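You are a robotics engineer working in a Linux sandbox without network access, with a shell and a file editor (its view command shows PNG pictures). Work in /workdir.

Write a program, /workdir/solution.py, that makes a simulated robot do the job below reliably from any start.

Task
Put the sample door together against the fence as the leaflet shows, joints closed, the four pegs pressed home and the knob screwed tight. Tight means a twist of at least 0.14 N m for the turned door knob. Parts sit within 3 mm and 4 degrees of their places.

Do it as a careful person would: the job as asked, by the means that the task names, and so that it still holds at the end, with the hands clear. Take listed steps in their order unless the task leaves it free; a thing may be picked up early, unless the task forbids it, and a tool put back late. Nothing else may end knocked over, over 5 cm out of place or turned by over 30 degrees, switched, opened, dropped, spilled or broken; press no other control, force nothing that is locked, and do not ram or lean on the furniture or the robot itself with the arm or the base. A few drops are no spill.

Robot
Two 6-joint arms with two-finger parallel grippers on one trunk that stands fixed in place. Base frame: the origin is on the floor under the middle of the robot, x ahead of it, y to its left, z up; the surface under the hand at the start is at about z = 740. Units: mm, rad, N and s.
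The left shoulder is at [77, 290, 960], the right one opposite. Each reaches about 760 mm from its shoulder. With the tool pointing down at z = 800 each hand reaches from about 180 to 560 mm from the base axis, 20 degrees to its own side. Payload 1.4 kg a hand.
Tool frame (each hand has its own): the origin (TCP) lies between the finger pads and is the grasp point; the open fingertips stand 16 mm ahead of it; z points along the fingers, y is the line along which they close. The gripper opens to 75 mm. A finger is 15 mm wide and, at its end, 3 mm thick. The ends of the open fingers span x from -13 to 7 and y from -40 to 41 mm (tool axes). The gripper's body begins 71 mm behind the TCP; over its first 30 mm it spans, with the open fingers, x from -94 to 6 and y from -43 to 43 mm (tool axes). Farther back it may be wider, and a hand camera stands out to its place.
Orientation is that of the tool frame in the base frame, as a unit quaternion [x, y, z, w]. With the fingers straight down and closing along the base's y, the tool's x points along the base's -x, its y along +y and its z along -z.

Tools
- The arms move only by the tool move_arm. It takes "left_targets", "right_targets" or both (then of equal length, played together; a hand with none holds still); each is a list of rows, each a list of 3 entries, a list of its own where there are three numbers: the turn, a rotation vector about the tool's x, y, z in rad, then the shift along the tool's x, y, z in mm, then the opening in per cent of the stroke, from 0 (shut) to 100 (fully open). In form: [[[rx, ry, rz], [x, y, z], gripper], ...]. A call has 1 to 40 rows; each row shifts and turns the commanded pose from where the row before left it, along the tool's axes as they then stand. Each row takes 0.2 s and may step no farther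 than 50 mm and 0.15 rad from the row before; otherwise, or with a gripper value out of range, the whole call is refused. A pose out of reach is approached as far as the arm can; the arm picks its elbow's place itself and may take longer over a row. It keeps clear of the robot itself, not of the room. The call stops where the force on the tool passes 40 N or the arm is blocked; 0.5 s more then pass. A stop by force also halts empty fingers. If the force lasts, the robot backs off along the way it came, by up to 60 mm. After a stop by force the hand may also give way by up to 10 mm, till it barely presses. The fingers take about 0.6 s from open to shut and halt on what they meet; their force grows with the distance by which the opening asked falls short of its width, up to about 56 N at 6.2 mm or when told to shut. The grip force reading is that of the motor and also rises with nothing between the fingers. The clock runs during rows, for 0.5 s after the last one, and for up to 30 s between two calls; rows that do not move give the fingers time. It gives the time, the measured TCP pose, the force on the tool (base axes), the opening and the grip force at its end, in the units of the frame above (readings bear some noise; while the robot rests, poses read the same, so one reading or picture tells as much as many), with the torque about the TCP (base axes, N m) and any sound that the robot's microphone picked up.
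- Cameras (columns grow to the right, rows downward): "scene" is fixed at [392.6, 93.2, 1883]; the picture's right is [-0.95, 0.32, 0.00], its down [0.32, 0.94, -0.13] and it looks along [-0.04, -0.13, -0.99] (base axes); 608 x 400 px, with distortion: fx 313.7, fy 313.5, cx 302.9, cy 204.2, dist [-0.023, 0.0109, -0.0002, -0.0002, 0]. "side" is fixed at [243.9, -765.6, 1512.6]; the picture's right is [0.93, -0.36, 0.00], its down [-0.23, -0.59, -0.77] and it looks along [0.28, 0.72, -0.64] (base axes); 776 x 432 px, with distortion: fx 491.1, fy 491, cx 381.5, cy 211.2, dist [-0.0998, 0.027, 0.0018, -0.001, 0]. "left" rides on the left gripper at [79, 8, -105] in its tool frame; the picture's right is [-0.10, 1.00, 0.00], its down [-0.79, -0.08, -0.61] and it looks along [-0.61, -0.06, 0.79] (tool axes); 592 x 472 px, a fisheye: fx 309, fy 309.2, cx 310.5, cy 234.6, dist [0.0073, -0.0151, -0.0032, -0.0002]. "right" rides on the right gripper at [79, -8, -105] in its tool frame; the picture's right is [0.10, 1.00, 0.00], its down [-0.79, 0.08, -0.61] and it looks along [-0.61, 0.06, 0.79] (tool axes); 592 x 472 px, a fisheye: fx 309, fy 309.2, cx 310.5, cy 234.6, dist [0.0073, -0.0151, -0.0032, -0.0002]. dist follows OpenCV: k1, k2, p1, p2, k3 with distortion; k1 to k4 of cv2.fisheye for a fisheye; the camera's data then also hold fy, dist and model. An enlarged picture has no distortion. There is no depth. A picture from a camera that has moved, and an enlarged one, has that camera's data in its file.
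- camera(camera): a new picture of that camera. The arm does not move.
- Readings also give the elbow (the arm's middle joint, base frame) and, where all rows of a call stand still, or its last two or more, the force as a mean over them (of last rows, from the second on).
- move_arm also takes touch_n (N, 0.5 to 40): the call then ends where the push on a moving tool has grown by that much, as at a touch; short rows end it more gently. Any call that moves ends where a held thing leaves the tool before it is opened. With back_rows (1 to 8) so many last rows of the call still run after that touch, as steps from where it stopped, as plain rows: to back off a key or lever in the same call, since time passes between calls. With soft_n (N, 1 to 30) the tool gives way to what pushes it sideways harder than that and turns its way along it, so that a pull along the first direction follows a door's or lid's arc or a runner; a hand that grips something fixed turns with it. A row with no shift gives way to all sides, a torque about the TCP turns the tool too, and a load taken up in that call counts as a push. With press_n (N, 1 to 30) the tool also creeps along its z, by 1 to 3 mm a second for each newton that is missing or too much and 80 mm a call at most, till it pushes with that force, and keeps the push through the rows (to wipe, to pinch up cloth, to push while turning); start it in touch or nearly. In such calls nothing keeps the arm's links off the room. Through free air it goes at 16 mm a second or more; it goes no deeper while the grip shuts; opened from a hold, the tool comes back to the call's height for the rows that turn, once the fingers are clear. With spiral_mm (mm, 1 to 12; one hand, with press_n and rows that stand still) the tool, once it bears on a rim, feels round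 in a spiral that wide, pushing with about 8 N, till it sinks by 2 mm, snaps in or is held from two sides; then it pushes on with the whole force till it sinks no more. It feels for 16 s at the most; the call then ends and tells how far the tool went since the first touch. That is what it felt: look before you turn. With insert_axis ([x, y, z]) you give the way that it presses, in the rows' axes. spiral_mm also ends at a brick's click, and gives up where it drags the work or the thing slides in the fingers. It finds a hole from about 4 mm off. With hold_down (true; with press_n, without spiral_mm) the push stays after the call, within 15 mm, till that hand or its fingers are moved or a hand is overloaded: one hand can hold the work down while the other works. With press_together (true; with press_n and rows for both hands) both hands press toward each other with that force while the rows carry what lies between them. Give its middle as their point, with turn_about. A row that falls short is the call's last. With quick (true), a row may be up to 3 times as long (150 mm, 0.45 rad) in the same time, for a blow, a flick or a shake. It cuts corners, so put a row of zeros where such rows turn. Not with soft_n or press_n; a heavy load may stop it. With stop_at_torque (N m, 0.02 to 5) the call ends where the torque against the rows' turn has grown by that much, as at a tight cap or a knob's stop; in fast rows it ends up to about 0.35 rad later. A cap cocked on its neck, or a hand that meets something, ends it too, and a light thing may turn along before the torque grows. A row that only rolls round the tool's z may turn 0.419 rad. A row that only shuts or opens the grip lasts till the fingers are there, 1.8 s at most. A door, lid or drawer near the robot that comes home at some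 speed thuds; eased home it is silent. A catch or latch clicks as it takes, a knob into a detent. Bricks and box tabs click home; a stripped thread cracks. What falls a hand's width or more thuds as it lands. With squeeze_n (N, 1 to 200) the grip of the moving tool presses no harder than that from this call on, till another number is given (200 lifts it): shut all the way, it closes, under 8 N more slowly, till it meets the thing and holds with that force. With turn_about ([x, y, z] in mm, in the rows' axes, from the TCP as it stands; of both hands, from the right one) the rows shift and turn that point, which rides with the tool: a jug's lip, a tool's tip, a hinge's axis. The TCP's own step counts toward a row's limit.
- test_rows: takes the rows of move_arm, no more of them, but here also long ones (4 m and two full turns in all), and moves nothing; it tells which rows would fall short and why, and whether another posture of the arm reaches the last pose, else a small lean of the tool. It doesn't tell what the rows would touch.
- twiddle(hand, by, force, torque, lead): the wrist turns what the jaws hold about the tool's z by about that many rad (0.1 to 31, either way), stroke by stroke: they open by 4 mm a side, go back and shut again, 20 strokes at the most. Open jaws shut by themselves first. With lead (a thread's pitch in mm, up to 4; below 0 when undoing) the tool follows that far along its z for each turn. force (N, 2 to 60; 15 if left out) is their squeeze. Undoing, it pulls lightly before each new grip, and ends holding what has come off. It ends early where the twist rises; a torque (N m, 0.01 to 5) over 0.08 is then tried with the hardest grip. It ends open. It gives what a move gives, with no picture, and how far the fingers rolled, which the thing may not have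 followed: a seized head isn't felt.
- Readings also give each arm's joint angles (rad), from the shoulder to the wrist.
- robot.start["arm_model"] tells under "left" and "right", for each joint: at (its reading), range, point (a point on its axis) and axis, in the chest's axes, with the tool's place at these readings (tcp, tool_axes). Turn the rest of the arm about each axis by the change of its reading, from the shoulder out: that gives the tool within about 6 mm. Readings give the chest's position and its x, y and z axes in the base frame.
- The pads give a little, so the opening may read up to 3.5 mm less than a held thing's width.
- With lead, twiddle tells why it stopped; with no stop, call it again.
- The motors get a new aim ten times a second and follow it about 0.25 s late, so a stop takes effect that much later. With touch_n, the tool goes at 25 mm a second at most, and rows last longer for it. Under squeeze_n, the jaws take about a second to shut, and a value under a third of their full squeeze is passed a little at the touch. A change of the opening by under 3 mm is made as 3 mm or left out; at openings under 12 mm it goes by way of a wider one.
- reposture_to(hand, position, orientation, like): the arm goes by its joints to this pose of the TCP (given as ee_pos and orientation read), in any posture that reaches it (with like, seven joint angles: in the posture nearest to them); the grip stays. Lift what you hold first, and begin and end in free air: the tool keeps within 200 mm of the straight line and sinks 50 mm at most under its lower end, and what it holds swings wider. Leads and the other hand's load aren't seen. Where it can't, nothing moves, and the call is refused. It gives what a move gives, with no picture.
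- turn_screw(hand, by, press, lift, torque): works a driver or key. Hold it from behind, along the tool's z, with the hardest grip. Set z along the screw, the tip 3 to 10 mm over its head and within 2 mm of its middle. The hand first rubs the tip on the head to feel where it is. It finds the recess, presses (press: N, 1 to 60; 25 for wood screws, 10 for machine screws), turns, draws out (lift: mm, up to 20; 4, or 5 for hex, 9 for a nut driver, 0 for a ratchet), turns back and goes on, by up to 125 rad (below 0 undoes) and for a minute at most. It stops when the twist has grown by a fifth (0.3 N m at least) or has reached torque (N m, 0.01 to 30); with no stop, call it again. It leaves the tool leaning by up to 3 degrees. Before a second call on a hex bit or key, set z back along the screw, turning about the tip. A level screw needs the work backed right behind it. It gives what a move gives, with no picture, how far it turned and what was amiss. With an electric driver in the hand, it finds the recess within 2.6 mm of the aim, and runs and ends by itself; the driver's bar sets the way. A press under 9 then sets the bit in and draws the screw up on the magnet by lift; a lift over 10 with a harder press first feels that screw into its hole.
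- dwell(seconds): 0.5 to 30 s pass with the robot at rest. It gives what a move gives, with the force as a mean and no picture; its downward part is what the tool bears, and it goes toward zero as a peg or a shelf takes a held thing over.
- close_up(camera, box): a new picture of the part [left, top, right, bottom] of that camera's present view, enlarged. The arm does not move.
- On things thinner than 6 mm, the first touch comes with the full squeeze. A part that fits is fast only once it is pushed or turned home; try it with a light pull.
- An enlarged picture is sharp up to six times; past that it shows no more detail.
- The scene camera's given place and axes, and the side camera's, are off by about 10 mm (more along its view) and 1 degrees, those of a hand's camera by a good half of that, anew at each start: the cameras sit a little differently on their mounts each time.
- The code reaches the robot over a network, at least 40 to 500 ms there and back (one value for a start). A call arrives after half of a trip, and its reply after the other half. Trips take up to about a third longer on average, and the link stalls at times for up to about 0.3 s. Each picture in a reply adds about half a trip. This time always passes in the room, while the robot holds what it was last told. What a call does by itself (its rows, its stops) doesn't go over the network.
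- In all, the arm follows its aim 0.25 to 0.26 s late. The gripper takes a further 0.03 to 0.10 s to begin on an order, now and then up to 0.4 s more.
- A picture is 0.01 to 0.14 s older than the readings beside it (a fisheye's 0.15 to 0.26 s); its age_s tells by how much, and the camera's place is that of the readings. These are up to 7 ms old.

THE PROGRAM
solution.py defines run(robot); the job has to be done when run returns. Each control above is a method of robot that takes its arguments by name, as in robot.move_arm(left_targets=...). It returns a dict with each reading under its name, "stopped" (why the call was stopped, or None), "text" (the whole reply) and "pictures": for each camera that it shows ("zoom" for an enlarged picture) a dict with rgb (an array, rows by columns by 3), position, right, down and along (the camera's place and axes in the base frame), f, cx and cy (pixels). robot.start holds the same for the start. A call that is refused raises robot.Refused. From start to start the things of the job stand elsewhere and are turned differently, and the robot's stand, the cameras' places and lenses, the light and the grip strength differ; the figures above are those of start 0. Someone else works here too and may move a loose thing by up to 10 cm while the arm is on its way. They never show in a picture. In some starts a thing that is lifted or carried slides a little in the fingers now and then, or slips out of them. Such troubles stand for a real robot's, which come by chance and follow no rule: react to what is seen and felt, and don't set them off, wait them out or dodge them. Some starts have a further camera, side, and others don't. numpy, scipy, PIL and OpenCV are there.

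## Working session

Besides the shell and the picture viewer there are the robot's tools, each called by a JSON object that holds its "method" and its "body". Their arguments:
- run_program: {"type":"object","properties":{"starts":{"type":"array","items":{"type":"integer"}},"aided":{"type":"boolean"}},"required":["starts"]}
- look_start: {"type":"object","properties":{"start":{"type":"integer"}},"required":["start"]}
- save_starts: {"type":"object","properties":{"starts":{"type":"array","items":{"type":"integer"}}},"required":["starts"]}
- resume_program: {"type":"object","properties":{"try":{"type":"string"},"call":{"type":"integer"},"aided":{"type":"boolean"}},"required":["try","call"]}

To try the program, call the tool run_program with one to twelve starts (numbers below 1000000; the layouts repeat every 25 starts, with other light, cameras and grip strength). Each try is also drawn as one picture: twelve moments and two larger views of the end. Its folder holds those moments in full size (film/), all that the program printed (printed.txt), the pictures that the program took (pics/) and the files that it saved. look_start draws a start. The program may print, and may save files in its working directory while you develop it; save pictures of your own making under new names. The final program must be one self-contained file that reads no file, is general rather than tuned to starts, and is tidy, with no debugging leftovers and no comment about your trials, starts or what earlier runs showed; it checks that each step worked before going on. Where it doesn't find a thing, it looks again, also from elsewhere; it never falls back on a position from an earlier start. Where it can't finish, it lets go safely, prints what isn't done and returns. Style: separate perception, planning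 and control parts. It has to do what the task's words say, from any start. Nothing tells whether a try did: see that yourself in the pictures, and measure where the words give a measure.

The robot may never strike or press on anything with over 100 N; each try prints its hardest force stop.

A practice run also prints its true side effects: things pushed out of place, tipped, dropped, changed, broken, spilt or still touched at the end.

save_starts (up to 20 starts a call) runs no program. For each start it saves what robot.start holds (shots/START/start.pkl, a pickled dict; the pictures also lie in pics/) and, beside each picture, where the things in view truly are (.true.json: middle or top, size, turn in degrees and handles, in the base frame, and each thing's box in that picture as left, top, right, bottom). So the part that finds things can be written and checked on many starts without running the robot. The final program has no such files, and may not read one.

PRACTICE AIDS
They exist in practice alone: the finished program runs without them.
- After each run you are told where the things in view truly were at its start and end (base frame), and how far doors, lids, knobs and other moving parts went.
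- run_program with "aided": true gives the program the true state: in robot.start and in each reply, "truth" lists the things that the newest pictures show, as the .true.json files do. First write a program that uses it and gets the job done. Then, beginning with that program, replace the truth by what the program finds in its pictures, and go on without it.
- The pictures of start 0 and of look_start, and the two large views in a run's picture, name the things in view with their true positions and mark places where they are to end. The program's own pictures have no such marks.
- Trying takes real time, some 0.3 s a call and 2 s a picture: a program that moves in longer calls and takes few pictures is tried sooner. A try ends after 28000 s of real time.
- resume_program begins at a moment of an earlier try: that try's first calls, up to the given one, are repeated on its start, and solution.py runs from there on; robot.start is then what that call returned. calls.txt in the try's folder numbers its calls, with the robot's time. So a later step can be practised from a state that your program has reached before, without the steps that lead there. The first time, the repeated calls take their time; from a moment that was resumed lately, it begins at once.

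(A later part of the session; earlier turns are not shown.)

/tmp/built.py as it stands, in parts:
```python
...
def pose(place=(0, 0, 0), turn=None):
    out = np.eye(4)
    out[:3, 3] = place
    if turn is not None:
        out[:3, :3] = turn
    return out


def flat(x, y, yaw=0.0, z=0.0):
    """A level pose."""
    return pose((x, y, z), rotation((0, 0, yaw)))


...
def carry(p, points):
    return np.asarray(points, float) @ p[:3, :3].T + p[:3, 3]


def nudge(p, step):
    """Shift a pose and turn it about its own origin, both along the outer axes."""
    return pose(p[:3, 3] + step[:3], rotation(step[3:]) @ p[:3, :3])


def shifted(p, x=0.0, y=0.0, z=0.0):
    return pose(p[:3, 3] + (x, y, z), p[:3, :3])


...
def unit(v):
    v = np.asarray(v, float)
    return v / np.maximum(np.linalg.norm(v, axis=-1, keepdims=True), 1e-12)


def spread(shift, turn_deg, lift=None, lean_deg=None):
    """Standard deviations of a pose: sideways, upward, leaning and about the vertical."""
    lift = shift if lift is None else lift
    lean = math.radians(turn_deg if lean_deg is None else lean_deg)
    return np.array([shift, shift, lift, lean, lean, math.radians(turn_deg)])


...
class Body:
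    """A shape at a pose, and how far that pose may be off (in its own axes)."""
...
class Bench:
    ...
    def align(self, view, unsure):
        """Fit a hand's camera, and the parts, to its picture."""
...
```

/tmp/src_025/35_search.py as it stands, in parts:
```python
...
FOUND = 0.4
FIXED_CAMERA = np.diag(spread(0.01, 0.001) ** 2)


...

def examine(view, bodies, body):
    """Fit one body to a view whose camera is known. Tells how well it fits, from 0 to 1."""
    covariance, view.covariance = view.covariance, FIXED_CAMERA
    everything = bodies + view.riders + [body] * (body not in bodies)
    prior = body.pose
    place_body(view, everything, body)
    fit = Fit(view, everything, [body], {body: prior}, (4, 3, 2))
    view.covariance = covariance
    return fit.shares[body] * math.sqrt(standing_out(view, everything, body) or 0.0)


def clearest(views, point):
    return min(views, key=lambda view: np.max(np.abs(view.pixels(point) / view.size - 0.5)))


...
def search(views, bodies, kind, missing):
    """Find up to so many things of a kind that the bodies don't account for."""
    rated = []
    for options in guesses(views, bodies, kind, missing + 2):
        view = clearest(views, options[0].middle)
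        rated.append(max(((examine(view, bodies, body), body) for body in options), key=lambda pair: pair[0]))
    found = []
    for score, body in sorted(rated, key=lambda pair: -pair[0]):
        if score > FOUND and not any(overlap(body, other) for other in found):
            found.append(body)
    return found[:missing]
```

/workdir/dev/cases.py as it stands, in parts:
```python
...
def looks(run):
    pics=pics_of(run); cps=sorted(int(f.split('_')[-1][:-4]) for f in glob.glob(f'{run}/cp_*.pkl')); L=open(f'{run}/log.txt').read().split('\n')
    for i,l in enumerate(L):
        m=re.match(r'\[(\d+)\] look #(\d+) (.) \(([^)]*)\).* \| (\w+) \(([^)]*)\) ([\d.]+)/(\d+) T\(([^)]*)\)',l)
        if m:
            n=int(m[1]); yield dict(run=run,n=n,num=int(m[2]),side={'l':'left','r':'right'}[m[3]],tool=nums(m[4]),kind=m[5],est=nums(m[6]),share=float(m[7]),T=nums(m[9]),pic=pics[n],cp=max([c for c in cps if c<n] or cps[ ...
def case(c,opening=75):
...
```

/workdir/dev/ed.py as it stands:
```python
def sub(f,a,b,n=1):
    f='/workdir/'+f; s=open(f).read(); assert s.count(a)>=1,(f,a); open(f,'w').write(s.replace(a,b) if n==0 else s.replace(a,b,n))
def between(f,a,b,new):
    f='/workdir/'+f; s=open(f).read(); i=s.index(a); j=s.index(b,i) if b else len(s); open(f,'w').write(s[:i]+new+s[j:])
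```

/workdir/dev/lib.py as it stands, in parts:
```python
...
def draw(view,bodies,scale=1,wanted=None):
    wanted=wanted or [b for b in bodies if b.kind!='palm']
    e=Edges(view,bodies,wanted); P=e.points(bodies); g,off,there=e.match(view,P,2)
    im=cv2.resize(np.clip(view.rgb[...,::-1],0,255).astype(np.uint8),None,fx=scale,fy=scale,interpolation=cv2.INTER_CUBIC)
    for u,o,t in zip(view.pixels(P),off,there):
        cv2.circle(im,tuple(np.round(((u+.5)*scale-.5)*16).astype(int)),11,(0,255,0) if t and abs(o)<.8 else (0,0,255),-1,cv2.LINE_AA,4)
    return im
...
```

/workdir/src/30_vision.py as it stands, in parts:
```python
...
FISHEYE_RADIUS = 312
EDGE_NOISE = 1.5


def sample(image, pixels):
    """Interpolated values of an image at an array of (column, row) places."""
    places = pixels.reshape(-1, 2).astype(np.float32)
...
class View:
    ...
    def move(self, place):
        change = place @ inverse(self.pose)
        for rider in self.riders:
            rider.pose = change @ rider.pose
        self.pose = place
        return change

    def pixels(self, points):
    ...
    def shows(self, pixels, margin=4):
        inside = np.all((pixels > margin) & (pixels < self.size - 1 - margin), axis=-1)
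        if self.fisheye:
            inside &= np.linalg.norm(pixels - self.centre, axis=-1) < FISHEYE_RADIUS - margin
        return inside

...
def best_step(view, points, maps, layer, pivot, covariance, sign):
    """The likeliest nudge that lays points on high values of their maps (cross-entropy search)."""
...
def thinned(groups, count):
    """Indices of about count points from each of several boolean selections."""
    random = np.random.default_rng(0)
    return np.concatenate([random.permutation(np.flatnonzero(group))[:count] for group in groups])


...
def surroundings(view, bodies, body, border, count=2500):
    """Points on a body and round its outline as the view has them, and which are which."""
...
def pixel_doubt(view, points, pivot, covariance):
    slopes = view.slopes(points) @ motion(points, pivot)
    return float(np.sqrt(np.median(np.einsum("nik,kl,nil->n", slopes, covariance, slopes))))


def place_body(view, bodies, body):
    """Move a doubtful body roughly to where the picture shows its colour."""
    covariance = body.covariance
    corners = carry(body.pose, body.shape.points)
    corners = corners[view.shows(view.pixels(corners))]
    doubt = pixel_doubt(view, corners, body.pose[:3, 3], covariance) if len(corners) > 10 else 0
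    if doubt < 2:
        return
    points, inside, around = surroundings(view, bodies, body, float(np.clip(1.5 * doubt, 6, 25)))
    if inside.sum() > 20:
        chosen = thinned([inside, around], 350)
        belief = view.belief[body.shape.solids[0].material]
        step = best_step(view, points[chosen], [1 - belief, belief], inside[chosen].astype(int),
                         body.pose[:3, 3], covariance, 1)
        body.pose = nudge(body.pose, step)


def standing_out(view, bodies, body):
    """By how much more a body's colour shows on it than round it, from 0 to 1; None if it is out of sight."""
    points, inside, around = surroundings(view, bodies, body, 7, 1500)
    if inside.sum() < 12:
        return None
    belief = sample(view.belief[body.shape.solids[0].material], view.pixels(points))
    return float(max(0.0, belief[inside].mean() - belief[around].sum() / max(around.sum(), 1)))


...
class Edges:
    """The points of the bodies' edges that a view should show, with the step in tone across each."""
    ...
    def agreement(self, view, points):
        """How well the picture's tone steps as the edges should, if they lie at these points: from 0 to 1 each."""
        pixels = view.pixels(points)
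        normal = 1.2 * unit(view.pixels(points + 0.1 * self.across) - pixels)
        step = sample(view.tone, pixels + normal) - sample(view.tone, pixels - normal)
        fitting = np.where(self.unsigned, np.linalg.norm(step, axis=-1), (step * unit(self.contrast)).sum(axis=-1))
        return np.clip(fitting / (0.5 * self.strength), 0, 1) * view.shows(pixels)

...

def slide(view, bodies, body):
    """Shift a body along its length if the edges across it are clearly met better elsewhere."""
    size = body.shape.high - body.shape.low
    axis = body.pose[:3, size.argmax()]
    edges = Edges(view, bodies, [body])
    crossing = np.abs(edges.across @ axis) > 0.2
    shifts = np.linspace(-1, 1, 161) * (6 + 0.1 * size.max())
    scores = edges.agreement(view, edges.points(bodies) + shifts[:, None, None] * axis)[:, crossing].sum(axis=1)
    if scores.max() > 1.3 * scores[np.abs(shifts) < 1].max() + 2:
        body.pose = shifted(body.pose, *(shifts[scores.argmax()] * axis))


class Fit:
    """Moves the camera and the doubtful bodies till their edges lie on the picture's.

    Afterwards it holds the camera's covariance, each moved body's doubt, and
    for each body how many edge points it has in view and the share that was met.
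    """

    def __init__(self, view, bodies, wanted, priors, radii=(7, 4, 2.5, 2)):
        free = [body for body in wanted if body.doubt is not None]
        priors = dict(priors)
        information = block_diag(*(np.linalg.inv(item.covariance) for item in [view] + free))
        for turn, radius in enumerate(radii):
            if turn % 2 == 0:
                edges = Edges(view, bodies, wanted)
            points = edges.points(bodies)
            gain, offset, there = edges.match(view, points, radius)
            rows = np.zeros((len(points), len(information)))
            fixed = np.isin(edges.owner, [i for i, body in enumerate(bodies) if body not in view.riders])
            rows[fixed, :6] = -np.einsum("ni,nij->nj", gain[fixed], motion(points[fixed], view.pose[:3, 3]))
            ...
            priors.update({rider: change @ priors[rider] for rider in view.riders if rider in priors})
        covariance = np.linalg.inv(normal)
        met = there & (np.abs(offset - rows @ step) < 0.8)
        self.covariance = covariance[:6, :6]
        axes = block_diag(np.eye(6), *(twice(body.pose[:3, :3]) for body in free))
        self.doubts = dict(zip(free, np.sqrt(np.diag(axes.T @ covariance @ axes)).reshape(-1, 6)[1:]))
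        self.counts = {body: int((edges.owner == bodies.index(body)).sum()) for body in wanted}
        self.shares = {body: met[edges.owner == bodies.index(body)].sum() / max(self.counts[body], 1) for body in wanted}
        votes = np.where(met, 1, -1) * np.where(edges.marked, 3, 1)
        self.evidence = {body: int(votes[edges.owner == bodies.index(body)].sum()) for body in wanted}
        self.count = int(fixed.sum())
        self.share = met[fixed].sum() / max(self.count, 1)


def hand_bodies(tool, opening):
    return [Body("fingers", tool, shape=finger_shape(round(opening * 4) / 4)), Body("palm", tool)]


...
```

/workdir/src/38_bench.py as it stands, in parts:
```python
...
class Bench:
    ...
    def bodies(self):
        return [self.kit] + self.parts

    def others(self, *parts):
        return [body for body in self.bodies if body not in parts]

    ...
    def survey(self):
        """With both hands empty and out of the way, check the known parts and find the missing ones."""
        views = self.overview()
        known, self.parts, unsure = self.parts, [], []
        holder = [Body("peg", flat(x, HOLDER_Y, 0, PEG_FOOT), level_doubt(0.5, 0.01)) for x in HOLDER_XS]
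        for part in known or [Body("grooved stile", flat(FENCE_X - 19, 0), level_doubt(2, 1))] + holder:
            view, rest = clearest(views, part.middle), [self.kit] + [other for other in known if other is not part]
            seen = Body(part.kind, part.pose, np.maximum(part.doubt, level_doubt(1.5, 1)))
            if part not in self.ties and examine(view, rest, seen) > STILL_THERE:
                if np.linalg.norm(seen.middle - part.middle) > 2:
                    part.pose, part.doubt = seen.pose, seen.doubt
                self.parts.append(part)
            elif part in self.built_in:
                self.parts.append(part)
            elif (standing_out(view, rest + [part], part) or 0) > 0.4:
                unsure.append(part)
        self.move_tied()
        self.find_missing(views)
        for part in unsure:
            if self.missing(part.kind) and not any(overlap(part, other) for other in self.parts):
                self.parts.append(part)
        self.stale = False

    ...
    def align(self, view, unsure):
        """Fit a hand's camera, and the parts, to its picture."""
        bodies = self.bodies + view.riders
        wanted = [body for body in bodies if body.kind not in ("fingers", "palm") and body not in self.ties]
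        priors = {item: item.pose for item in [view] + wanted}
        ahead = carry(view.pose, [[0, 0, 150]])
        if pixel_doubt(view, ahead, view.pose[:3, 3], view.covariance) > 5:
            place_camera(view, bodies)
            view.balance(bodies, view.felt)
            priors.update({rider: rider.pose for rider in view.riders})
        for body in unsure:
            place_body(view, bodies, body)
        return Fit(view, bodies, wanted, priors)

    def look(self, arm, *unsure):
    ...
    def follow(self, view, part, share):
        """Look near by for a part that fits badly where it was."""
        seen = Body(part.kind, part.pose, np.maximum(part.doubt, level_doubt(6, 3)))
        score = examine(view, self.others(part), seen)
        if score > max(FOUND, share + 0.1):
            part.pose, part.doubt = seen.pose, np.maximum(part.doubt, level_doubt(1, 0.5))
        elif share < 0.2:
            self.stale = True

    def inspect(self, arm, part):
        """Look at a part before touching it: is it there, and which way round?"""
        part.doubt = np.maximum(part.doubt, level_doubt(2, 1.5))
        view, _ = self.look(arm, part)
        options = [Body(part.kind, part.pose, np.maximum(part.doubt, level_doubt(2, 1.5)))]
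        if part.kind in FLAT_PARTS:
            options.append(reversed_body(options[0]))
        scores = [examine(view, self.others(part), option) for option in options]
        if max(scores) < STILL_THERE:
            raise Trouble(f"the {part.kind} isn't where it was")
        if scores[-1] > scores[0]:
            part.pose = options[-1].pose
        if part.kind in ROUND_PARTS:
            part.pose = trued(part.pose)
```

```bash
cd /workdir && grep -h -B6 -A1 "snap" runs/031_start*/log.txt | grep -v "^--" | cut -c1-220 | grep -E "snap| f\(" | head -120
```

```text
[461] line (94.4 -115.7 35.2 24.2 28.6) err (-0.2 -0.6 -1.8 -0.1 0.2 -0.1) F(0.0 -0.7 9.4) load (107.0 -109.2 0.8 22.8 0.2) f(0 0 -4)
[462] line (94.4 -115.7 35.2 24.2 28.6) err (-1.2 -0.5 -2.5 -0.2 0.3 0.0) F(-4.4 -2.2 7.1) load (108.1 -109.2 1.6 22.7 0.3) f(0 0 -4)
[463] line (94.4 -115.7 35.2 24.2 28.6) err (0.1 -0.2 -1.6 0.0 0.1 -0.0) F(-2.5 -0.9 11.1) load (106.7 -109.7 0.6 22.8 0.1) f(1 0 -8)
[464] line (94.4 -115.7 35.2 24.2 28.6) err (-0.9 -0.5 -1.6 0.0 -0.1 0.0) F(-6.6 -3.1 15.8) load (107.5 -109.3 0.5 22.7 0.1) f(1 0 -12)
[465] line (94.4 -115.7 35.2 24.2 28.6) err (1.0 0.7 0.0 0.1 -0.0 0.0) F(0.5 1.3 15.2) load (105.7 -110.6 -1.0 22.7 0.1) f(2 0 -16)
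[466] move_arm [('heard', 'snap')]
[466] line (94.4 -115.7 35.2 24.2 28.6) err (0.5 -0.5 -0.0 0.0 -0.3 0.0) F(-4.6 -3.5 17.5) load (106.1 -109.3 -1.0 22.7 0.3) f(2 0 -16)
[574] line (97.3 113.4 45.0 -18.2 28.0) err (1.3 -0.1 4.8 -0.3 -0.5 0.1) F(1.2 -1.4 6.6) load (105.1 110.2 2.9 -19.0 0.6) f(0 0 -4)
[575] line (97.3 113.4 36.1 -18.2 28.0) err (1.0 0.1 -3.2 -0.1 -0.5 0.0) F(-0.3 0.4 8.8) load (105.4 109.9 2.1 -19.0 0.5) f(0 0 -4)
[576] line (97.3 113.4 36.1 -18.2 28.0) err (1.2 -0.7 -1.9 -0.3 -0.5 0.1) F(-1.4 -0.6 12.7) load (105.2 110.7 0.8 -19.0 0.6) f(1 0 -8)
[577] move_arm [('heard', 'snap')]
[577] line (97.3 113.4 36.1 -18.2 28.0) err (2.0 -0.5 0.3 -0.2 -0.6 0.0) F(-2.3 0.7 15.7) load (104.3 110.5 -1.4 -18.9 0.7) f(1 0 -12)
[622] line (-71.1 -114.3 36.9 32.2 19.9) err (0.1 -0.2 -3.3 0.2 -0.1 0.1) F(-2.3 -0.1 8.6) load (-64.7 -109.5 2.2 32.0 0.2) f(0 0 -4)
[623] line (-71.1 -114.3 36.9 32.2 19.9) err (0.3 -0.4 -2.7 0.2 -0.2 0.0) F(-1.4 -0.3 13.4) load (-64.9 -109.2 1.7 32.0 0.2) f(1 0 -8)
[624] move_arm [('heard', 'snap')]
[624] line (-71.1 -114.3 36.9 32.2 19.9) err (0.7 -0.4 -1.8 0.1 -0.3 -0.2) F(-2.0 -1.4 18.4) load (-65.5 -109.2 0.8 32.2 0.3) f(1 0 -12)
[480] line (96.4 -113.5 38.7 18.0 27.6) err (0.3 -0.7 0.2 0.2 0.1 -0.1) F(1.1 0.8 9.2) load (106.3 -109.1 2.0 17.6 0.2) f(0 0 -4)
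[481] line (96.4 -113.5 35.5 18.0 27.6) err (0.1 -1.0 -2.7 0.0 0.1 -0.0) F(-2.3 0.0 9.1) load (106.4 -108.7 1.7 17.5 0.1) f(0 0 -4)
[482] line (96.4 -113.5 35.5 18.0 27.6) err (0.5 -0.7 -2.1 0.1 0.0 -0.1) F(-2.1 0.3 11.3) load (106.0 -109.1 1.0 17.6 0.1) f(1 0 -8)
[483] move_arm [('heard', 'snap')]
[483] line (96.4 -113.5 35.5 18.0 27.6) err (1.0 -0.5 -0.1 0.2 -0.1 0.0) F(-2.1 -0.5 15.7) load (105.4 -109.3 -1.0 17.5 0.2) f(1 0 -12)
[625] line (95.1 115.9 33.5 -24.4 35.4) err (-0.9 -1.4 -2.6 -0.0 -0.3 -0.1) F(-2.3 0.6 7.8) load (107.4 111.8 1.5 -24.0 0.3) f(0 0 -4)
[626] line (95.1 115.9 33.5 -24.4 35.4) err (-0.1 -1.5 -0.6 0.0 -0.5 -0.2) F(-2.5 1.6 10.7) load (106.4 111.8 -0.5 -23.9 0.5) f(1 0 -8)
[627] line (95.1 115.9 33.5 -24.4 35.4) err (-0.7 -1.5 -1.8 0.0 -0.4 -0.2) F(1.8 -0.7 7.1) load (107.1 111.9 0.7 -23.9 0.4) f(1 0 -8)
[628] line (95.1 115.9 33.5 -24.4 35.4) err (-0.0 -1.8 -0.9 -0.1 -0.5 -0.1) F(2.4 -2.0 10.0) load (106.4 112.3 -0.2 -24.0 0.5) f(1 0 -12)
[629] line (95.1 115.9 33.5 -24.4 35.4) err (1.3 -2.4 0.7 -0.2 -0.8 -0.2) F(1.8 -1.4 14.4) load (104.9 112.9 -1.9 -23.9 0.8) f(2 0 -16)
[630] line (95.1 115.9 33.5 -24.4 35.4) err (1.4 -2.5 0.7 -0.2 -0.8 -0.1) F(0.4 -0.1 14.6) load (104.8 113.0 -1.9 -24.0 0.8) f(2 0 -16)
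[631] move_arm [('heard', 'snap')]
[662] move_arm [('heard', 'snap')]
[662] line (-74.2 -112.6 36.1 25.7 19.4) err (-0.4 -0.4 -2.1 0.1 0.1 -0.2) F(-0.2 0.2 9.3) load (-65.2 -107.8 1.1 26.0 0.2) f(0 0 -4)
[714] line (-70.5 103.7 36.1 49.9 27.1) err (-0.5 -0.3 -2.5 -0.2 0.2 -0.1) F(-3.4 -3.7 5.9) load (-63.8 111.9 1.5 48.6 0.3) f(0 0 -4)
[715] move_arm [('heard', 'snap')]
[715] line (-70.5 103.7 36.1 49.9 27.1) err (-0.2 0.2 -1.0 0.1 0.1 0.1) F(-2.7 -3.5 9.5) load (-64.2 111.1 0.0 48.5 0.1) f(1 0 -8)
[464] line (97.7 -114.3 35.9 22.0 34.5) err (0.2 -0.2 -2.3 0.0 -0.1 0.1) F(-1.0 -0.8 8.3) load (106.4 -110.1 1.3 20.9 0.1) f(0 0 -4)
[465] line (97.7 -114.3 35.9 22.0 34.5) err (0.7 0.0 -1.0 -0.0 -0.3 -0.1) F(-2.7 0.1 13.2) load (105.8 -110.3 -0.1 21.1 0.3) f(1 0 -8)
[466] move_arm [('heard', 'snap')]
[466] line (97.7 -114.3 35.9 22.0 34.5) err (1.5 0.3 1.6 0.1 -0.4 0.1) F(-2.7 -0.6 15.9) load (104.8 -110.7 -2.7 20.9 0.4) f(1 0 -12)
[525] move_arm [('heard', 'snap')]
[525] line (95.1 113.4 36.4 -16.0 35.8) err (0.4 -0.5 -1.2 -0.1 -0.2 0.0) F(-3.2 0.5 7.6) load (106.4 110.3 0.2 -16.9 0.2) f(0 0 -4)
[658] line (-69.2 -112.1 38.5 27.8 9.6) err (0.6 1.2 -1.5 0.1 -0.2 0.3) F(0.2 -0.9 7.2) load (-65.0 -111.0 0.5 29.0 0.2) f(0 0 -4)
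[659] move_arm [('heard', 'snap')]
[659] line (-69.2 -112.1 38.5 27.8 9.6) err (0.8 0.9 1.1 0.0 -0.1 0.0) F(-1.8 -1.4 11.9) load (-65.2 -110.5 -2.1 29.2 0.1) f(1 0 -8)
[441] line (99.0 -113.7 39.5 21.0 35.0) err (0.1 0.0 1.7 -0.0 0.0 -0.1) F(-1.3 -0.3 5.6) load (107.1 -110.4 -2.7 21.4 0.1) f(0 0 -4)
[442] line (99.0 -113.7 39.5 21.0 35.0) err (0.9 0.1 -0.1 0.0 -0.1 -0.1) F(-0.8 -0.4 -0.7) load (106.2 -110.6 -0.9 21.4 0.1) f(0 0 -4)
[443] line (99.0 -113.7 39.5 21.0 35.0) err (0.9 0.0 2.6 0.1 -0.3 0.0) F(-3.3 -0.9 8.3) load (106.0 -110.5 -3.7 21.2 0.3) f(1 0 -8)
[444] line (99.0 -113.7 39.5 21.0 35.0) err (0.6 0.5 2.2 0.0 0.1 -0.1) F(3.7 1.4 6.1) load (106.6 -110.9 -3.2 21.3 0.1) f(1 0 -8)
[445] line (99.0 -113.7 39.5 21.0 35.0) err (2.3 0.9 5.0 0.4 -1.0 -0.1) F(-3.8 -1.2 11.8) load (104.1 -111.6 -6.2 21.3 1.1) f(1 0 -12)
[446] line (99.0 -113.7 39.5 21.0 35.0) err (1.3 0.4 4.4 0.1 -0.4 -0.1) F(3.3 2.6 9.1) load (105.6 -110.9 -5.5 21.3 0.5) f(1 0 -12)
[447] move_arm [('heard', 'snap')]
[447] line (99.0 -113.7 39.5 21.0 35.0) err (3.3 1.1 7.2 0.2 -0.6 0.1) F(3.9 2.2 10.7) load (103.4 -111.7 -8.3 21.1 0.6) f(2 0 -16)
[549] line (95.0 -112.9 36.2 11.2 35.1) err (-0.8 0.0 -2.6 -0.1 0.2 0.1) F(-1.2 0.5 7.4) load (107.6 -109.9 1.7 10.4 0.2) f(0 0 -4)
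[550] line (95.0 -112.9 36.2 11.2 35.1) err (-0.1 0.1 -2.2 0.1 0.1 0.0) F(-3.1 0.0 12.2) load (106.8 -110.1 1.2 10.5 0.1) f(1 0 -8)
[551] line (95.0 -112.9 36.2 11.2 35.1) err (-0.3 0.1 -1.8 -0.0 -0.0 0.1) F(-7.4 -0.4 14.9) load (106.9 -110.0 0.8 10.5 0.0) f(1 0 -12)
[552] move_arm [('heard', 'snap')]
[552] line (95.0 -112.9 36.2 11.2 35.1) err (0.7 0.5 -0.1 0.2 -0.0 -0.0) F(-5.3 -0.7 21.4) load (105.9 -110.6 -0.9 10.5 0.2) f(2 0 -16)
[674] line (-74.8 -112.1 36.1 14.2 35.2) err (-1.3 -0.2 -3.5 0.2 0.5 -0.0) F(-4.5 -0.7 13.4) load (-62.7 -109.0 2.6 14.9 0.5) f(0 0 -4)
[675] line (-74.8 -112.1 36.1 14.2 35.2) err (-0.7 -0.1 -3.2 0.1 0.4 0.0) F(-4.9 0.5 16.1) load (-63.3 -109.1 2.3 14.8 0.5) f(1 0 -8)
[676] move_arm [('heard', 'snap')]
[676] line (-74.8 -112.1 36.1 14.2 35.2) err (-1.5 0.2 -2.0 0.3 0.3 0.2) F(-8.2 -1.5 17.9) load (-62.7 -109.5 1.1 14.7 0.4) f(1 0 -12)
[759] line (-73.2 103.7 39.3 38.7 35.3) err (-0.1 -0.9 -2.2 0.0 0.0 -0.1) F(-2.0 0.1 6.9) load (-64.7 112.0 1.2 39.0 0.0) f(0 0 -4)
[760] move_arm [('heard', 'snap')]
[760] line (-73.2 103.7 39.3 38.7 35.3) err (0.0 0.3 -0.4 0.3 0.0 0.1) F(-3.3 -1.3 11.7) load (-64.8 110.6 -0.6 38.8 0.3) f(1 0 -8)
```

```bash
cd /workdir && cat dev/cases.py dev/t_rev.py dev/ed.py dev/show.sh; grep -h -o "'heard', '[^']*'" runs/*/log.txt | sort | uniq -c; ls -la /tmp/cases.pkl /tmp/*.py | head -40
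```

```text
"""dev: rebuild (view, bodies, part, truth) cases from the logs of run 031"""
import sys; sys.path.insert(0,'/workdir/dev')
from harness import *
import re,glob
def pics_of(run):
    cams=[int(l.split()[0]) for l in open(f'{run}/calls.txt') if l.rstrip().endswith(' camera')]
    fs=[f for f in sorted(glob.glob(f'{run}/pics/*.png'),key=lambda f:int(f.split('/')[-1].split('_')[0])) if 'zoom' not in f and '/000_' not in f]
    assert len(cams)==len(fs),(len(cams),len(fs)); return dict(zip(cams,fs))
def load_pic(f):
    p=json.load(open(f[:-3]+'json')); p['rgb']=cv2.imread(f)[...,::-1].copy(); return p
def nums(s): return [float(x) for x in s.split()]
def looks(run):
    pics=pics_of(run); cps=sorted(int(f.split('_')[-1][:-4]) for f in glob.glob(f'{run}/cp_*.pkl')); L=open(f'{run}/log.txt').read().split('\n')
    for i,l in enumerate(L):
        m=re.match(r'\[(\d+)\] look #(\d+) (.) \(([^)]*)\).* \| (\w+) \(([^)]*)\) ([\d.]+)/(\d+) T\(([^)]*)\)',l)
        if m:
            n=int(m[1]); yield dict(run=run,n=n,num=int(m[2]),side={'l':'left','r':'right'}[m[3]],tool=nums(m[4]),kind=m[5],est=nums(m[6]),share=float(m[7]),T=nums(m[9]),pic=pics[n],cp=max([c for c in cps if c<n] or cps[:1]),cpn=min([c for c in cps if c>=n] or [cps[-1]]),inspect=' inspect ' in L[i+1])
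def case(c,opening=75):
    j=restore(f"{c['run'][5:]}/cp_{c['cp']}.pkl"); j2=restore(f"{c['run'][5:]}/cp_{c['cpn']}.pkl"); arm=[a for a in j2.worker.arms if a.side==c['side']][0]
    x,y,z,h,t=c['tool']; T=pose((x,y,z),rotation((0,0,np.radians(h)))@rotation((0,-np.radians(t),0))@DOWN)
    kind=[k for k in LOOSE_PARTS if k.startswith(c['kind'])][0]; sh=SHAPES[kind]
    e=flat(*c['est'][:2],np.radians(c['est'][3]),c['est'][2]); mid=carry(e,sh.middle)+c['T'][:3]
    true=flat(0,0,np.radians(c['T'][3])); true[:3,3]=mid-true[:3,:3]@sh.middle
    b=j.bench; near=min(b.of_kind(kind),key=lambda p:np.linalg.norm(p.middle-mid)); b.parts.remove(near)
    v=View(load_pic(c['pic']),T@arm.mount,np.diag(spread(3,1.5)**2),hand_bodies(T,opening)); v.balance(b.bodies+v.riders,j2.bench.felt.get(c['side']))
    return v,b,arm,kind,true
if __name__=='__main__':
    out=[]
    for run in sorted(glob.glob('runs/031_*')):
        for c in looks(run):
            if c['inspect'] and c['kind'] not in('peg','knob') and abs(c['T'][4])<2:
                v,b,arm,kind,true=case(c); true[2,3]=round(true[2,3]/17)*17
                part=Body(kind,true,level_doubt(1,.5)); b.parts.append(part); fit=b.align(v,[]); b.parts.remove(part)
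                if fit.share>.45: out.append((c,v.pose,part.pose,fit.shares[part]))
                print(run[-7:],c['n'],kind,'%.2f %.2f'%(fit.share,fit.shares[part]),flush=True)
    pickle.dump(out,open('/tmp/cases.pkl','wb'))
import sys; sys.path.insert(0,'/workdir/dev')
from cases import *
C=pickle.load(open('/tmp/cases.pkl','rb')); rng=np.random.default_rng(0); R=[]
def exam(view,bodies,body,sl):
    cov,view.covariance=view.covariance,FIXED_CAMERA; ev=bodies+view.riders+[body]
    place_body(view,ev,body); fit=Fit(view,ev,[body],{},(4,3))
    if sl: slide(view,ev,body)
    fit=Fit(view,ev,[body],{},(3,2)); view.covariance=cov
    return fit.shares[body],standing_out(view,ev,body) or 0,fit.evidence[body],fit.counts[body]
for c,cam,true,sh in C[int(sys.argv[1])::2]:
    v,b,arm,kind,_=case(c); v.move(cam); v.balance(b.bodies+v.riders,v.felt); ax=int(kind!='rail'); row=[]
    if abs(true[1,3])<140 and true[0,3]>-90 and kind!='rail' or kind=='rail' and abs(true[1,3])<140 and true[0,3]>-50: continue
    for off in (0,rng.choice([-13,13])):
        d=rng.normal(0,1,2); d[ax]+=off; P=true@flat(*d,rng.normal(0,.01))
        a=Body(kind,P,level_doubt(2,1.5)); r=reversed_body(a); sa,sr=exam(v,b.bodies,a,1),exam(v,b.bodies,r,1)
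        row.append(f'{(inverse(true)@a.pose)[ax,3]:5.1f} sh {sa[0]:.2f}/{sr[0]:.2f} so {sa[1]:.2f}/{sr[1]:.2f} ev {sa[2]:4d}/{sr[2]:4d} n{sa[3]}')
    print(c['run'][-2:],c['n'],kind[:5],' | '.join(row),flush=True)
def sub(f,a,b,n=1):
    f='/workdir/'+f; s=open(f).read(); assert s.count(a)>=1,(f,a); open(f,'w').write(s.replace(a,b) if n==0 else s.replace(a,b,n))
def between(f,a,b,new):
    f='/workdir/'+f; s=open(f).read(); i=s.index(a); j=s.index(b,i) if b else len(s); open(f,'w').write(s[:i]+new+s[j:])
#!/bin/bash
# show.sh run from to [grep -v pattern]
awk -F'[][]' -v a=$2 -v b=$3 '$2>=a && $2<=b' /workdir/runs/$1/log.txt | grep -vE "DOOR|survey|inspect${4:+|$4}" | sed -E 's/ F\([^)]*\)//; s/ n[0-9] \|//; s/ d\(([^ ]+ [^ ]+ [^ ]+) [^)]*\)/ d(\1)/; s/ err \(([^ ]+ [^ ]+ [^ ]+) [^)]*\)/ e(\1)/; s/-0\.0/0/g; s/\.0([ )])/\1/g; s/; the commanded pose.*//' | cut -c1-${W:-170}
     14 'heard', 'snap'
      1 'heard', 'thud'
-rw-r--r-- 1 agent agent   3248 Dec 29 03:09 /tmp/a.py
-rw-r--r-- 1 agent agent    476 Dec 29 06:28 /tmp/b.py
-rw-r--r-- 1 agent agent 118767 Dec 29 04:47 /tmp/built.py
-rw-r--r-- 1 agent agent  72895 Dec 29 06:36 /tmp/cases.pkl
-rw-r--r-- 1 agent agent   1149 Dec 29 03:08 /tmp/e.py
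-rw-r--r-- 1 agent agent    919 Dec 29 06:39 /tmp/j1.py
-rw-r--r-- 1 agent agent   1040 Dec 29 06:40 /tmp/lag.py
```

```bash
cd /workdir && grep -h "real " runs/031_*/printed.txt; cat > /tmp/e.py <<'EOF'
import sys; sys.path.insert(0,'/workdir/dev')
from ed import *
f='src/30_vision.py'
between(f,'def slide(view','class Fit:','''def slide(view, bodies, body):
    """By how much to shift a body along its length so that the edges across it are clearly met better."""
    size = body.shape.high - body.shape.low
    axis = body.pose[:3, size.argmax()]
    if body.doubt[size.argmax()] < 0.5:
        return np.zeros(3)
    edges = Edges(view, bodies, [body])
    crossing = np.abs(edges.across @ axis) > 0.2
    shifts = np.linspace(-1, 1, 161) * (6 + 0.1 * size.max())
    scores = edges.agreement(view, edges.points(bodies) + shifts[:, None, None] * axis)[:, crossing].sum(axis=1)
    return shifts[scores.argmax()] * axis * (scores.max() > 1.3 * scores[np.abs(shifts) < 1].max() + 2)


''')
sub(f,'''    Afterwards it holds the camera's covariance, each moved body's doubt, and
    for each body how many edge points it has in view and the share that was met.
''','''    Afterwards it holds the camera's covariance, each moved body's doubt, and for each body how
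    many edge points it has in view, the share that was met and the evidence that they add up to.
''')
sub(f,"        priors = dict(priors)\n","        self.priors = priors = dict(priors)\n")
sub(f,"votes = np.where(met, 1, -1) *","votes = np.where(met, 1, -0.5) *")
sub(f,"{body: int(votes[edges.owner == bodies.index(body)].sum()) for","{body: votes[edges.owner == bodies.index(body)].sum() for")
sub(f,'''def hand_bodies(''','''def fit_alone(view, bodies, body, start, prior):
    """Fit one body to a view whose camera is known. It may slide along its length by more than its doubt."""
    covariance, view.covariance = view.covariance, FIXED_CAMERA
    body.pose = start
    Fit(view, bodies, [body], {body: prior}, (4, 3))
    shift = slide(view, bodies, body)
    body.pose = shifted(body.pose, *shift)
    fit = Fit(view, bodies, [body], {body: shifted(prior, *shift)}, (3, 2))
    view.covariance = covariance
    return fit


def best_fit(view, bodies, body, prior):
    """Fit one body from where it is and, unless that does well, also from where its colour shows."""
    fit = fit_alone(view, bodies, body, body.pose, prior)
    if fit.shares[body] < WELL_MET:
        fitted, body.pose = body.pose, prior
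        other = fit_alone(view, bodies, body, place_body(view, bodies, body), prior)
        if other.evidence[body] > fit.evidence[body] + CLEAR_EVIDENCE:
            return other
        body.pose = fitted
    return fit


def hand_bodies(''')
between(f,'def place_body(','def standing_out','''def place_body(view, bodies, body):
    """Roughly the pose in which the picture shows a doubtful body's colour."""
    covariance = body.covariance
    corners = carry(body.pose, body.shape.points)
    corners = corners[view.shows(view.pixels(corners))]
    doubt = pixel_doubt(view, corners, body.pose[:3, 3], covariance) if len(corners) > 10 else 0
    if doubt < 2:
        return body.pose
    points, inside, around = surroundings(view, bodies, body, float(np.clip(1.5 * doubt, 6, 25)))
    if inside.sum() <= 20:
        return body.pose
    chosen = thinned([inside, around], 350)
    belief = view.belief[body.shape.solids[0].material]
    return nudge(body.pose, best_step(view, points[chosen], [1 - belief, belief], inside[chosen].astype(int),
                                      body.pose[:3, 3], covariance, 1))


''')
sub(f,"EDGE_NOISE = 1.5\n","EDGE_NOISE = 1.5\nWELL_MET = 0.75\nCLEAR_EVIDENCE = 3\nFIXED_CAMERA = np.diag(spread(0.01, 0.001) ** 2)\n")
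f='src/35_search.py'
sub(f,"FIXED_CAMERA = np.diag(spread(0.01, 0.001) ** 2)\n","")
between(f,'def examine(','def clearest','''def examine(view, bodies, body):
    """Fit one body to a view whose camera is known. Tells how well it fits, from 0 to 1, and its edges' evidence."""
    everything = bodies + view.riders + [body] * (body not in bodies)
    fit = best_fit(view, everything, body, body.pose)
    return fit.shares[body] * math.sqrt(standing_out(view, everything, body) or 0.0), fit.evidence[body]


''')
sub(f,"((examine(view, bodies, body), body) for","((examine(view, bodies, body)[0], body) for")
f='src/38_bench.py'
sub(f,"examine(view, rest, seen) > STILL","examine(view, rest, seen)[0] > STILL")
sub(f,"score = examine(view, self.others(part), seen)\n","score = examine(view, self.others(part), seen)[0]\n")
sub(f,'''        for body in unsure:
            place_body(view, bodies, body)
        return Fit(view, bodies, wanted, priors)
''','''        fit = Fit(view, bodies, wanted, priors)
        for body in unsure:
            fitted, alone = body.pose, best_fit(view, bodies, body, fit.priors[body])
            if alone.evidence[body] > fit.evidence[body] + CLEAR_EVIDENCE:
                fit = Fit(view, bodies, wanted, fit.priors | {body: alone.priors[body]}, (4, 2.5, 2))
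            else:
                body.pose = fitted
        return fit
''')
sub(f,'''        scores = [examine(view, self.others(part), option) for option in options]
''','''        scores, evidence = zip(*(examine(view, self.others(part), option) for option in options))
''')
sub(f,"if scores[-1] > scores[0]:","if evidence[-1] > evidence[0]:")
EOF
python3 /tmp/e.py; python3 --version; cat dev/t_search.py
```

```text
real 2522 s, cpu 133 s, looks 199
real 2786 s, cpu 141 s, looks 212
real 2643 s, cpu 184 s, looks 242
real 2044 s, cpu 132 s, looks 160
real 1532 s, cpu 102 s, looks 105
real 2969 s, cpu 152 s, looks 226
Python 3.13.15
import sys; sys.path.insert(0,'/workdir/dev')
from lib import *
import glob,lib
ims=[]
_ex=lib.examine; SC={}
def ex(view,bodies,body):
    r=_ex(view,bodies,body); SC.setdefault(body.kind,[]).append(round(float(r),2)); return r
lib.examine=ex
for run in sys.argv[1:] or sorted(glob.glob('runs/01[12]_start*')):
    L=pickle.load(open(run+'/log.pkl','rb')); P={d['tag'][4:]:(list(d['pics'].values())[0],d) for d in L if d['tag'].startswith('pic')}
    K,TB=truth_world(L[0]['truth']); t0=time.time(); SC.clear()
    v=find_kit(P['scene'][0],flat(485,-30,0,757)); Kf=stated_pose(P['scene'][0])@inverse(v.pose); print(run,'kit',gap(K,Kf)*[1,1,1,57,57,57],v.felt)
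    kit=Body('kit',np.eye(4)); B=[kit,Body('grooved stile',flat(112,0),level_doubt(2,1))]; V=[]
    for i in range(3):
        p=P[f'zoom{i}'][0]; C=inverse(Kf)@stated_pose(p); z=View(p,C,about_origin(C,np.diag(spread(2,.2,4,.3)**2))); z.balance(B); f=Fit(z,B,B,{},(5,4,3,2)); V.append(z)
    for x in HOLDER_XS:
        b=Body('peg',flat(x,HOLDER_Y,0,2),level_doubt(.5,.01))
        if lib.examine(clearest(V,b.middle),B,b)>.3: B.append(b)
    for kind,n in LOOSE_PARTS.items():
        n-=sum(b.kind==kind for b in B)
        if n: B+=search(V,B,kind,n)
    print(' ',' '.join(k[:5]+':'+','.join('%d'%(100*x) for x in v) for k,v in SC.items()),'%.1fs'%(time.time()-t0))
    out=''
    for t in TB[1:]:
        c=[b for b in B if b.kind==t.kind]; b=min(c,key=lambda b:np.linalg.norm(b.middle-t.middle)) if c else None
        if b is None: out+=f' MISSING {t.kind}'; continue
        d=b.middle-t.middle; dy=np.degrees(wrap(yaw_of(b.pose)-yaw_of(t.pose)))*(t.kind in FLAT_PARTS)
        if np.linalg.norm(d)>2.5 or abs(dy)>2 or lean_of(b.pose)>.02: out+=f' | {t.kind[:5]} {d.round()} yaw {dy:.0f} lean {np.degrees(lean_of(b.pose)):.0f}/{np.degrees(lean_of(t.pose)):.0f}'
    print(' ',out[:300])
    pickle.dump([(b.kind,b.pose,b.doubt) for b in B],open(run+'/found.pkl','wb'))
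    for i in(0,2): cv2.imwrite(f'/tmp/z_{run.split("start")[1]}_{i}.png',draw(V[i],B))
```

```bash
cd /workdir && sed -i 's/round(float(r),2)/round(float(r[0]),2)/; s/B,b)>.3/B,b)[0]>.3/' dev/t_search.py && cat > dev/t_peg.py <<'EOF'
import sys; sys.path.insert(0,'/workdir/dev')
from cases import *
rng=np.random.default_rng(0); E=[]
for run in sys.argv[1:]:
    for c in looks('runs/031_start'+run):
        if c['kind']!='peg' or c['inspect'] or abs(c['T'][4])>8: continue
        T=c['tool']; 
        if np.hypot(T[0]-c['est'][0],T[1]-c['est'][1])>20 or not 25<T[2]-c['est'][2]<48 : continue
        v,b,arm,kind,true=case(c,6.6); true=flat(*true[:2,3],np.radians(T[3]),true[2,3]); row=[]
        for off in (0,3,-3):
            cam=v.pose; P=shifted(true,*rng.normal(0,.4,2),off+rng.normal(0,.5))
            peg=Body('peg',P,spread(1.5,1.5)); v.riders=v.riders[:2]+[peg]; v.covariance=np.diag(spread(.6,.25)**2)
            fit=b.align(v,[peg]); eye=v.pose[:3,3]; d=np.linalg.norm(P[:3,3]-cam[:3,3]) 
            foot=peg.pose[:3,3]; e=foot-true[:3,3]; ray=unit(foot-eye); across=e-ray*(e@ray)
            row.append(f'{np.linalg.norm(across):.1f} z{e[2]:5.1f} {fit.shares[peg]:.2f}'); E.append([off,np.linalg.norm(across),e[2]]); v.move(cam)
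        print(run,c['n'],'z %.0f old %.1f z%5.1f sh %.2f |'%(true[2,3],np.linalg.norm(c['T'][:3]),-c['T'][2],c['share']),' | '.join(row),flush=True)
E=np.array(E)
for o in (0,3,-3): m=E[:,0]==o; print(o,np.percentile(E[m,1],[50,90,100]),np.percentile(abs(E[m,2]),[50,90,100]))
EOF
(python3 dev/t_search.py 2>&1 | grep -v "^  peg" | cut -c1-220 > /tmp/ts.txt &) ; timeout 560 python3 dev/t_peg.py 3 15 12 2>&1 | tail -70; cat /tmp/ts.txt
```

```text
3 411 z 2 old 2.1 z -0.9 sh 0.35 | 0.3 z  0.0 0.57 | 2.3 z  2.7 0.45 | 0.2 z -0.3 0.67
3 415 z 56 old 3.5 z -1.4 sh 0.65 | 0.7 z  1.0 0.60 | 0.7 z  1.6 0.62 | 0.7 z  1.0 0.60
3 417 z 26 old 3.4 z -1.6 sh 0.63 | 0.4 z  0.2 0.50 | 1.8 z  2.1 0.54 | 0.4 z  0.1 0.51
3 424 z 20 old 2.6 z -1.2 sh 0.69 | 0.1 z  0.1 0.64 | 2.4 z  3.0 0.56 | 2.5 z -3.0 0.60
3 431 z 20 old 3.3 z -2.4 sh 0.63 | 0.8 z -0.4 0.55 | 3.2 z  3.5 0.57 | 1.0 z -1.9 0.62
3 434 z 18 old 3.9 z -3.7 sh 0.68 | 0.3 z -0.0 0.71 | 0.2 z  0.3 0.70 | 1.9 z -2.1 0.66
15 420 z 2 old 1.2 z -1.2 sh 0.40 | 0.4 z  0.6 0.50 | 2.3 z  2.5 0.56 | 3.0 z -3.2 0.74
15 424 z 56 old 1.4 z -0.9 sh 0.61 | 0.3 z -0.2 0.54 | 2.0 z  2.1 0.56 | 0.7 z -0.8 0.52
15 426 z 24 old 1.5 z -0.6 sh 0.70 | 0.3 z  0.3 0.56 | 2.1 z  2.8 0.54 | 0.1 z -0.8 0.70
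15 432 z 20 old 2.2 z -0.0 sh 0.64 | 1.5 z -1.2 0.63 | 2.0 z  2.6 0.57 | 1.9 z -2.5 0.69
15 434 z 20 old 1.4 z -0.1 sh 0.62 | 2.2 z -2.1 0.70 | 2.3 z  2.9 0.62 | 2.4 z -3.1 0.71
15 437 z 18 old 1.8 z -0.5 sh 0.64 | 1.0 z  1.2 0.78 | 1.0 z  1.8 0.74 | 0.9 z  1.5 0.74
15 439 z 18 old 0.3 z  0.2 sh 0.89 | 0.0 z  0.1 0.87 | 0.0 z  0.1 0.89 | 1.7 z -2.0 0.75
15 448 z 24 old 0.4 z -0.4 sh 0.60 | 1.2 z  1.0 0.64 | 1.5 z  1.7 0.60 | 0.7 z -1.1 0.60
15 453 z 22 old 0.8 z  0.7 sh 0.62 | 0.6 z  0.5 0.63 | 2.3 z  3.0 0.56 | 0.6 z -0.2 0.67
15 458 z 14 old 0.5 z  0.4 sh 0.82 | 0.6 z  0.2 0.82 | 2.9 z  3.6 0.73 | 2.6 z -3.1 0.74
15 471 z 2 old 0.6 z -0.4 sh 0.54 | 0.4 z -0.6 0.62 | 2.1 z  2.6 0.31 | 3.0 z -3.5 0.60
15 483 z 2 old 1.2 z -1.1 sh 0.41 | 1.2 z -1.2 0.32 | 1.7 z  2.3 0.35 | 4.0 z -4.0 0.24
15 486 z 54 old 1.7 z -1.5 sh 0.57 | 0.9 z  1.2 0.65 | 2.1 z  2.7 0.57 | 1.7 z -2.7 0.53
15 488 z 54 old 2.7 z -2.4 sh 0.39 | 1.1 z  0.1 0.62 | 1.1 z  1.4 0.51 | 1.1 z  1.0 0.59
15 490 z 8 old 1.7 z -0.2 sh 0.71 | 1.2 z  0.6 0.60 | 1.4 z  2.2 0.52 | 1.3 z  0.3 0.67
15 492 z 3 old 1.5 z  0.2 sh 0.74 | 1.2 z  0.5 0.67 | 1.4 z  2.0 0.49 | 1.2 z -1.0 0.71
15 509 z 0 old 2.9 z -1.4 sh 0.50 | 0.2 z -0.2 0.72 | 2.3 z  2.5 0.50 | 2.0 z -2.6 0.62
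15 513 z 56 old 0.5 z -0.1 sh 0.58 | 0.7 z  0.9 0.55 | 2.3 z  2.7 0.64 | 1.0 z -1.6 0.61
15 515 z 24 old 0.6 z  0.4 sh 0.52 | 0.7 z  0.4 0.52 | 2.3 z  2.0 0.50 | 0.2 z -0.5 0.50
15 517 z 22 old 1.4 z  0.5 sh 0.62 | 1.0 z  0.6 0.57 | 2.1 z  2.3 0.50 | 3.7 z -3.6 0.56
15 519 z 14 old 0.4 z  0.1 sh 0.72 | 1.3 z -1.4 0.62 | 2.9 z  2.9 0.71 | 1.3 z -2.1 0.76
15 531 z 2 old 1.2 z -0.9 sh 0.53 | 0.9 z -0.4 0.33 | 1.7 z  2.3 0.26 | 3.5 z -3.6 0.39
15 544 z 2 old 1.2 z -1.2 sh 0.40 | 0.7 z  0.4 0.44 | 3.1 z  3.5 0.39 | 2.9 z -3.7 0.30
15 548 z 52 old 2.6 z -1.8 sh 0.38 | 1.4 z  0.2 0.73 | 1.6 z  1.8 0.55 | 1.4 z  0.6 0.71
15 550 z 28 old 3.0 z -2.5 sh 0.22 | 0.9 z -0.9 0.71 | 1.0 z  2.0 0.51 | 0.9 z -1.6 0.74
15 552 z 23 old 6.4 z -4.8 sh 0.53 | 0.3 z -0.5 0.78 | 0.4 z  1.1 0.56 | 0.3 z  0.0 0.66
15 556 z 25 old 8.6 z -6.5 sh 0.40 | 0.9 z -0.4 0.66 | 0.9 z  1.7 0.52 | 0.9 z -1.6 0.71
15 563 z 20 old 8.4 z -6.4 sh 0.30 | 1.0 z  0.6 0.64 | 1.2 z  2.0 0.56 | 3.7 z -3.6 0.40
15 571 z 18 old 8.9 z -7.0 sh 0.36 | 1.0 z -0.0 0.63 | 1.1 z  1.7 0.48 | 2.7 z -3.1 0.59
15 590 z 2 old 1.2 z -0.9 sh 0.45 | 0.4 z  0.0 0.72 | 2.7 z  3.3 0.43 | 1.7 z -2.4 0.59
15 594 z 54 old 1.7 z -0.8 sh 0.52 | 0.9 z -0.1 0.60 | 2.2 z  2.6 0.61 | 2.1 z -2.4 0.60
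15 596 z 26 old 1.9 z -1.7 sh 0.09 | 0.8 z  0.1 0.64 | 2.5 z  3.1 0.53 | 0.9 z  1.1 0.62
15 602 z 25 old 3.2 z -2.2 sh 0.18 | 0.4 z -0.1 0.58 | 2.0 z  2.9 0.64 | 0.5 z  0.3 0.53
15 605 z 24 old 4.7 z -2.0 sh 0.39 | 0.2 z -0.4 0.69 | 2.4 z  2.8 0.50 | 0.2 z -0.9 0.64
15 610 z 19 old 3.0 z -2.8 sh 0.26 | 0.1 z  0.0 0.44 | 0.4 z  0.9 0.42 | 2.4 z -3.3 0.53
15 617 z 18 old 2.5 z -2.2 sh 0.56 | 1.0 z  0.3 0.60 | 1.2 z  1.5 0.54 | 1.8 z -2.2 0.65
15 636 z 19 old 2.1 z -1.6 sh 0.40 | 0.8 z -0.3 0.42 | 1.1 z  2.8 0.41 | 2.9 z -3.8 0.41
15 640 z 52 old 2.8 z -0.7 sh 0.58 | 1.0 z  0.6 0.42 | 1.6 z  2.6 0.40 | 1.7 z  2.1 0.45
15 642 z 24 old 1.4 z -1.1 sh 0.24 | 1.3 z  0.9 0.39 | 1.9 z  3.2 0.50 | 3.4 z -4.2 0.56
15 645 z 24 old 5.3 z -4.0 sh 0.28 | 0.7 z -0.3 0.58 | 0.2 z  1.9 0.36 | 0.8 z -3.1 0.55
15 648 z 26 old 2.7 z -2.4 sh 0.23 | 0.8 z  0.3 0.57 | 1.0 z  2.2 0.47 | 0.8 z -0.9 0.50
15 652 z 19 old 3.0 z -2.7 sh 0.44 | 1.5 z -1.0 0.60 | 1.5 z -1.1 0.64 | 1.7 z -3.0 0.62
15 665 z 3 old 3.0 z -2.9 sh 0.19 | 0.6 z -0.3 0.42 | 2.8 z  3.4 0.33 | 3.6 z  5.8 0.32
0 [0.76 1.3  2.17] [0.39 1.19 2.06]
3 [1.91 2.76 3.23] [2.34 3.18 3.64]
-3 [1.65 3.38 3.96] [2.13 3.65 5.76]
```

```bash
cd /workdir && cat /tmp/ts.txt; cat > /tmp/b.py <<'EOF'
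import sys; sys.path.insert(0,'/workdir/dev')
from cases import *
ims=[]
want={('3',424),('3',434),('15',434),('15',458),('15',563),('15',605),('15',642),('15',665)}
for run in ('3','15'):
    for c in looks('runs/031_start'+run):
        if (run,c['n']) not in want or c['kind']!='peg': continue
        T=c['tool']; v,b,arm,kind,true=case(c,6.6); true=flat(*true[:2,3],np.radians(T[3]),true[2,3])
        peg=Body('peg',true,spread(1.5,1.5)); v.riders=v.riders[:2]+[peg]; v.covariance=np.diag(spread(.6,.25)**2)
        fit=b.align(v,[peg]); u=v.pixels(peg.middle); S=4
        raw=cv2.resize(np.clip(v.rgb[...,::-1],0,255).astype(np.uint8),None,fx=S,fy=S,interpolation=cv2.INTER_CUBIC)
        im=draw(v,b.bodies+v.riders,S,[peg]); x,y=(u*S).astype(int)
        ims.append(np.vstack([i[y-170:y+170,x-110:x+110] for i in (raw,im)]))
cv2.imwrite('/tmp/m.png',np.hstack(ims))
EOF
python3 /tmp/b.py
```

```text
runs/011_start12 kit [ -9.71 -30.16  16.2   -0.94  -0.55  -0.54] [ 4.58  0.11 -0.02]
   | tongu [-1.  0. -0.] yaw 1 lean 19/19
runs/012_start1 kit [ 17.28 -11.5   -9.24   0.41  -1.08   0.48] [ 4.68  0.03 -0.05]
   | rail [-0.  1.  0.] yaw -180 lean 0/0 | board [ 4.  1. -6.] yaw -179 lean 0/33 | groov [3. 0. 0.] yaw -0 lean 0/0
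runs/012_start13 kit [ 18.47 -12.16 -10.77  -0.11  -1.73  -1.49] [ 4.43  0.06 -0.03]
   | board [1. 1. 1.] yaw -0 lean 11/16
runs/012_start15 kit [ 4.94  5.16 -5.51 -0.16  0.51 -0.28] [4.66 0.16 0.01]
   | groov [ 3. -0.  0.] yaw -0 lean 0/0
runs/012_start5 kit [  7.67  15.27 -12.69   0.6   -1.13   0.46] [ 4.59  0.06 -0.05]
   | rail [1. 0. 2.] yaw 1 lean 3/0
runs/012_start6 kit [  0.64 -31.5   -6.83  -1.1    1.05   0.08] [4.8  0.14 0.02]
   | rail [-1. -0.  0.] yaw 180 lean 0/0
runs/012_start8 kit [-20.01   3.44  -6.07   0.56   0.3    0.97] [ 4.45  0.05 -0.03]
   | board [0. 1. 0.] yaw 1 lean 20/18 | groov [3. 0. 0.] yaw -0 lean 0/0
```

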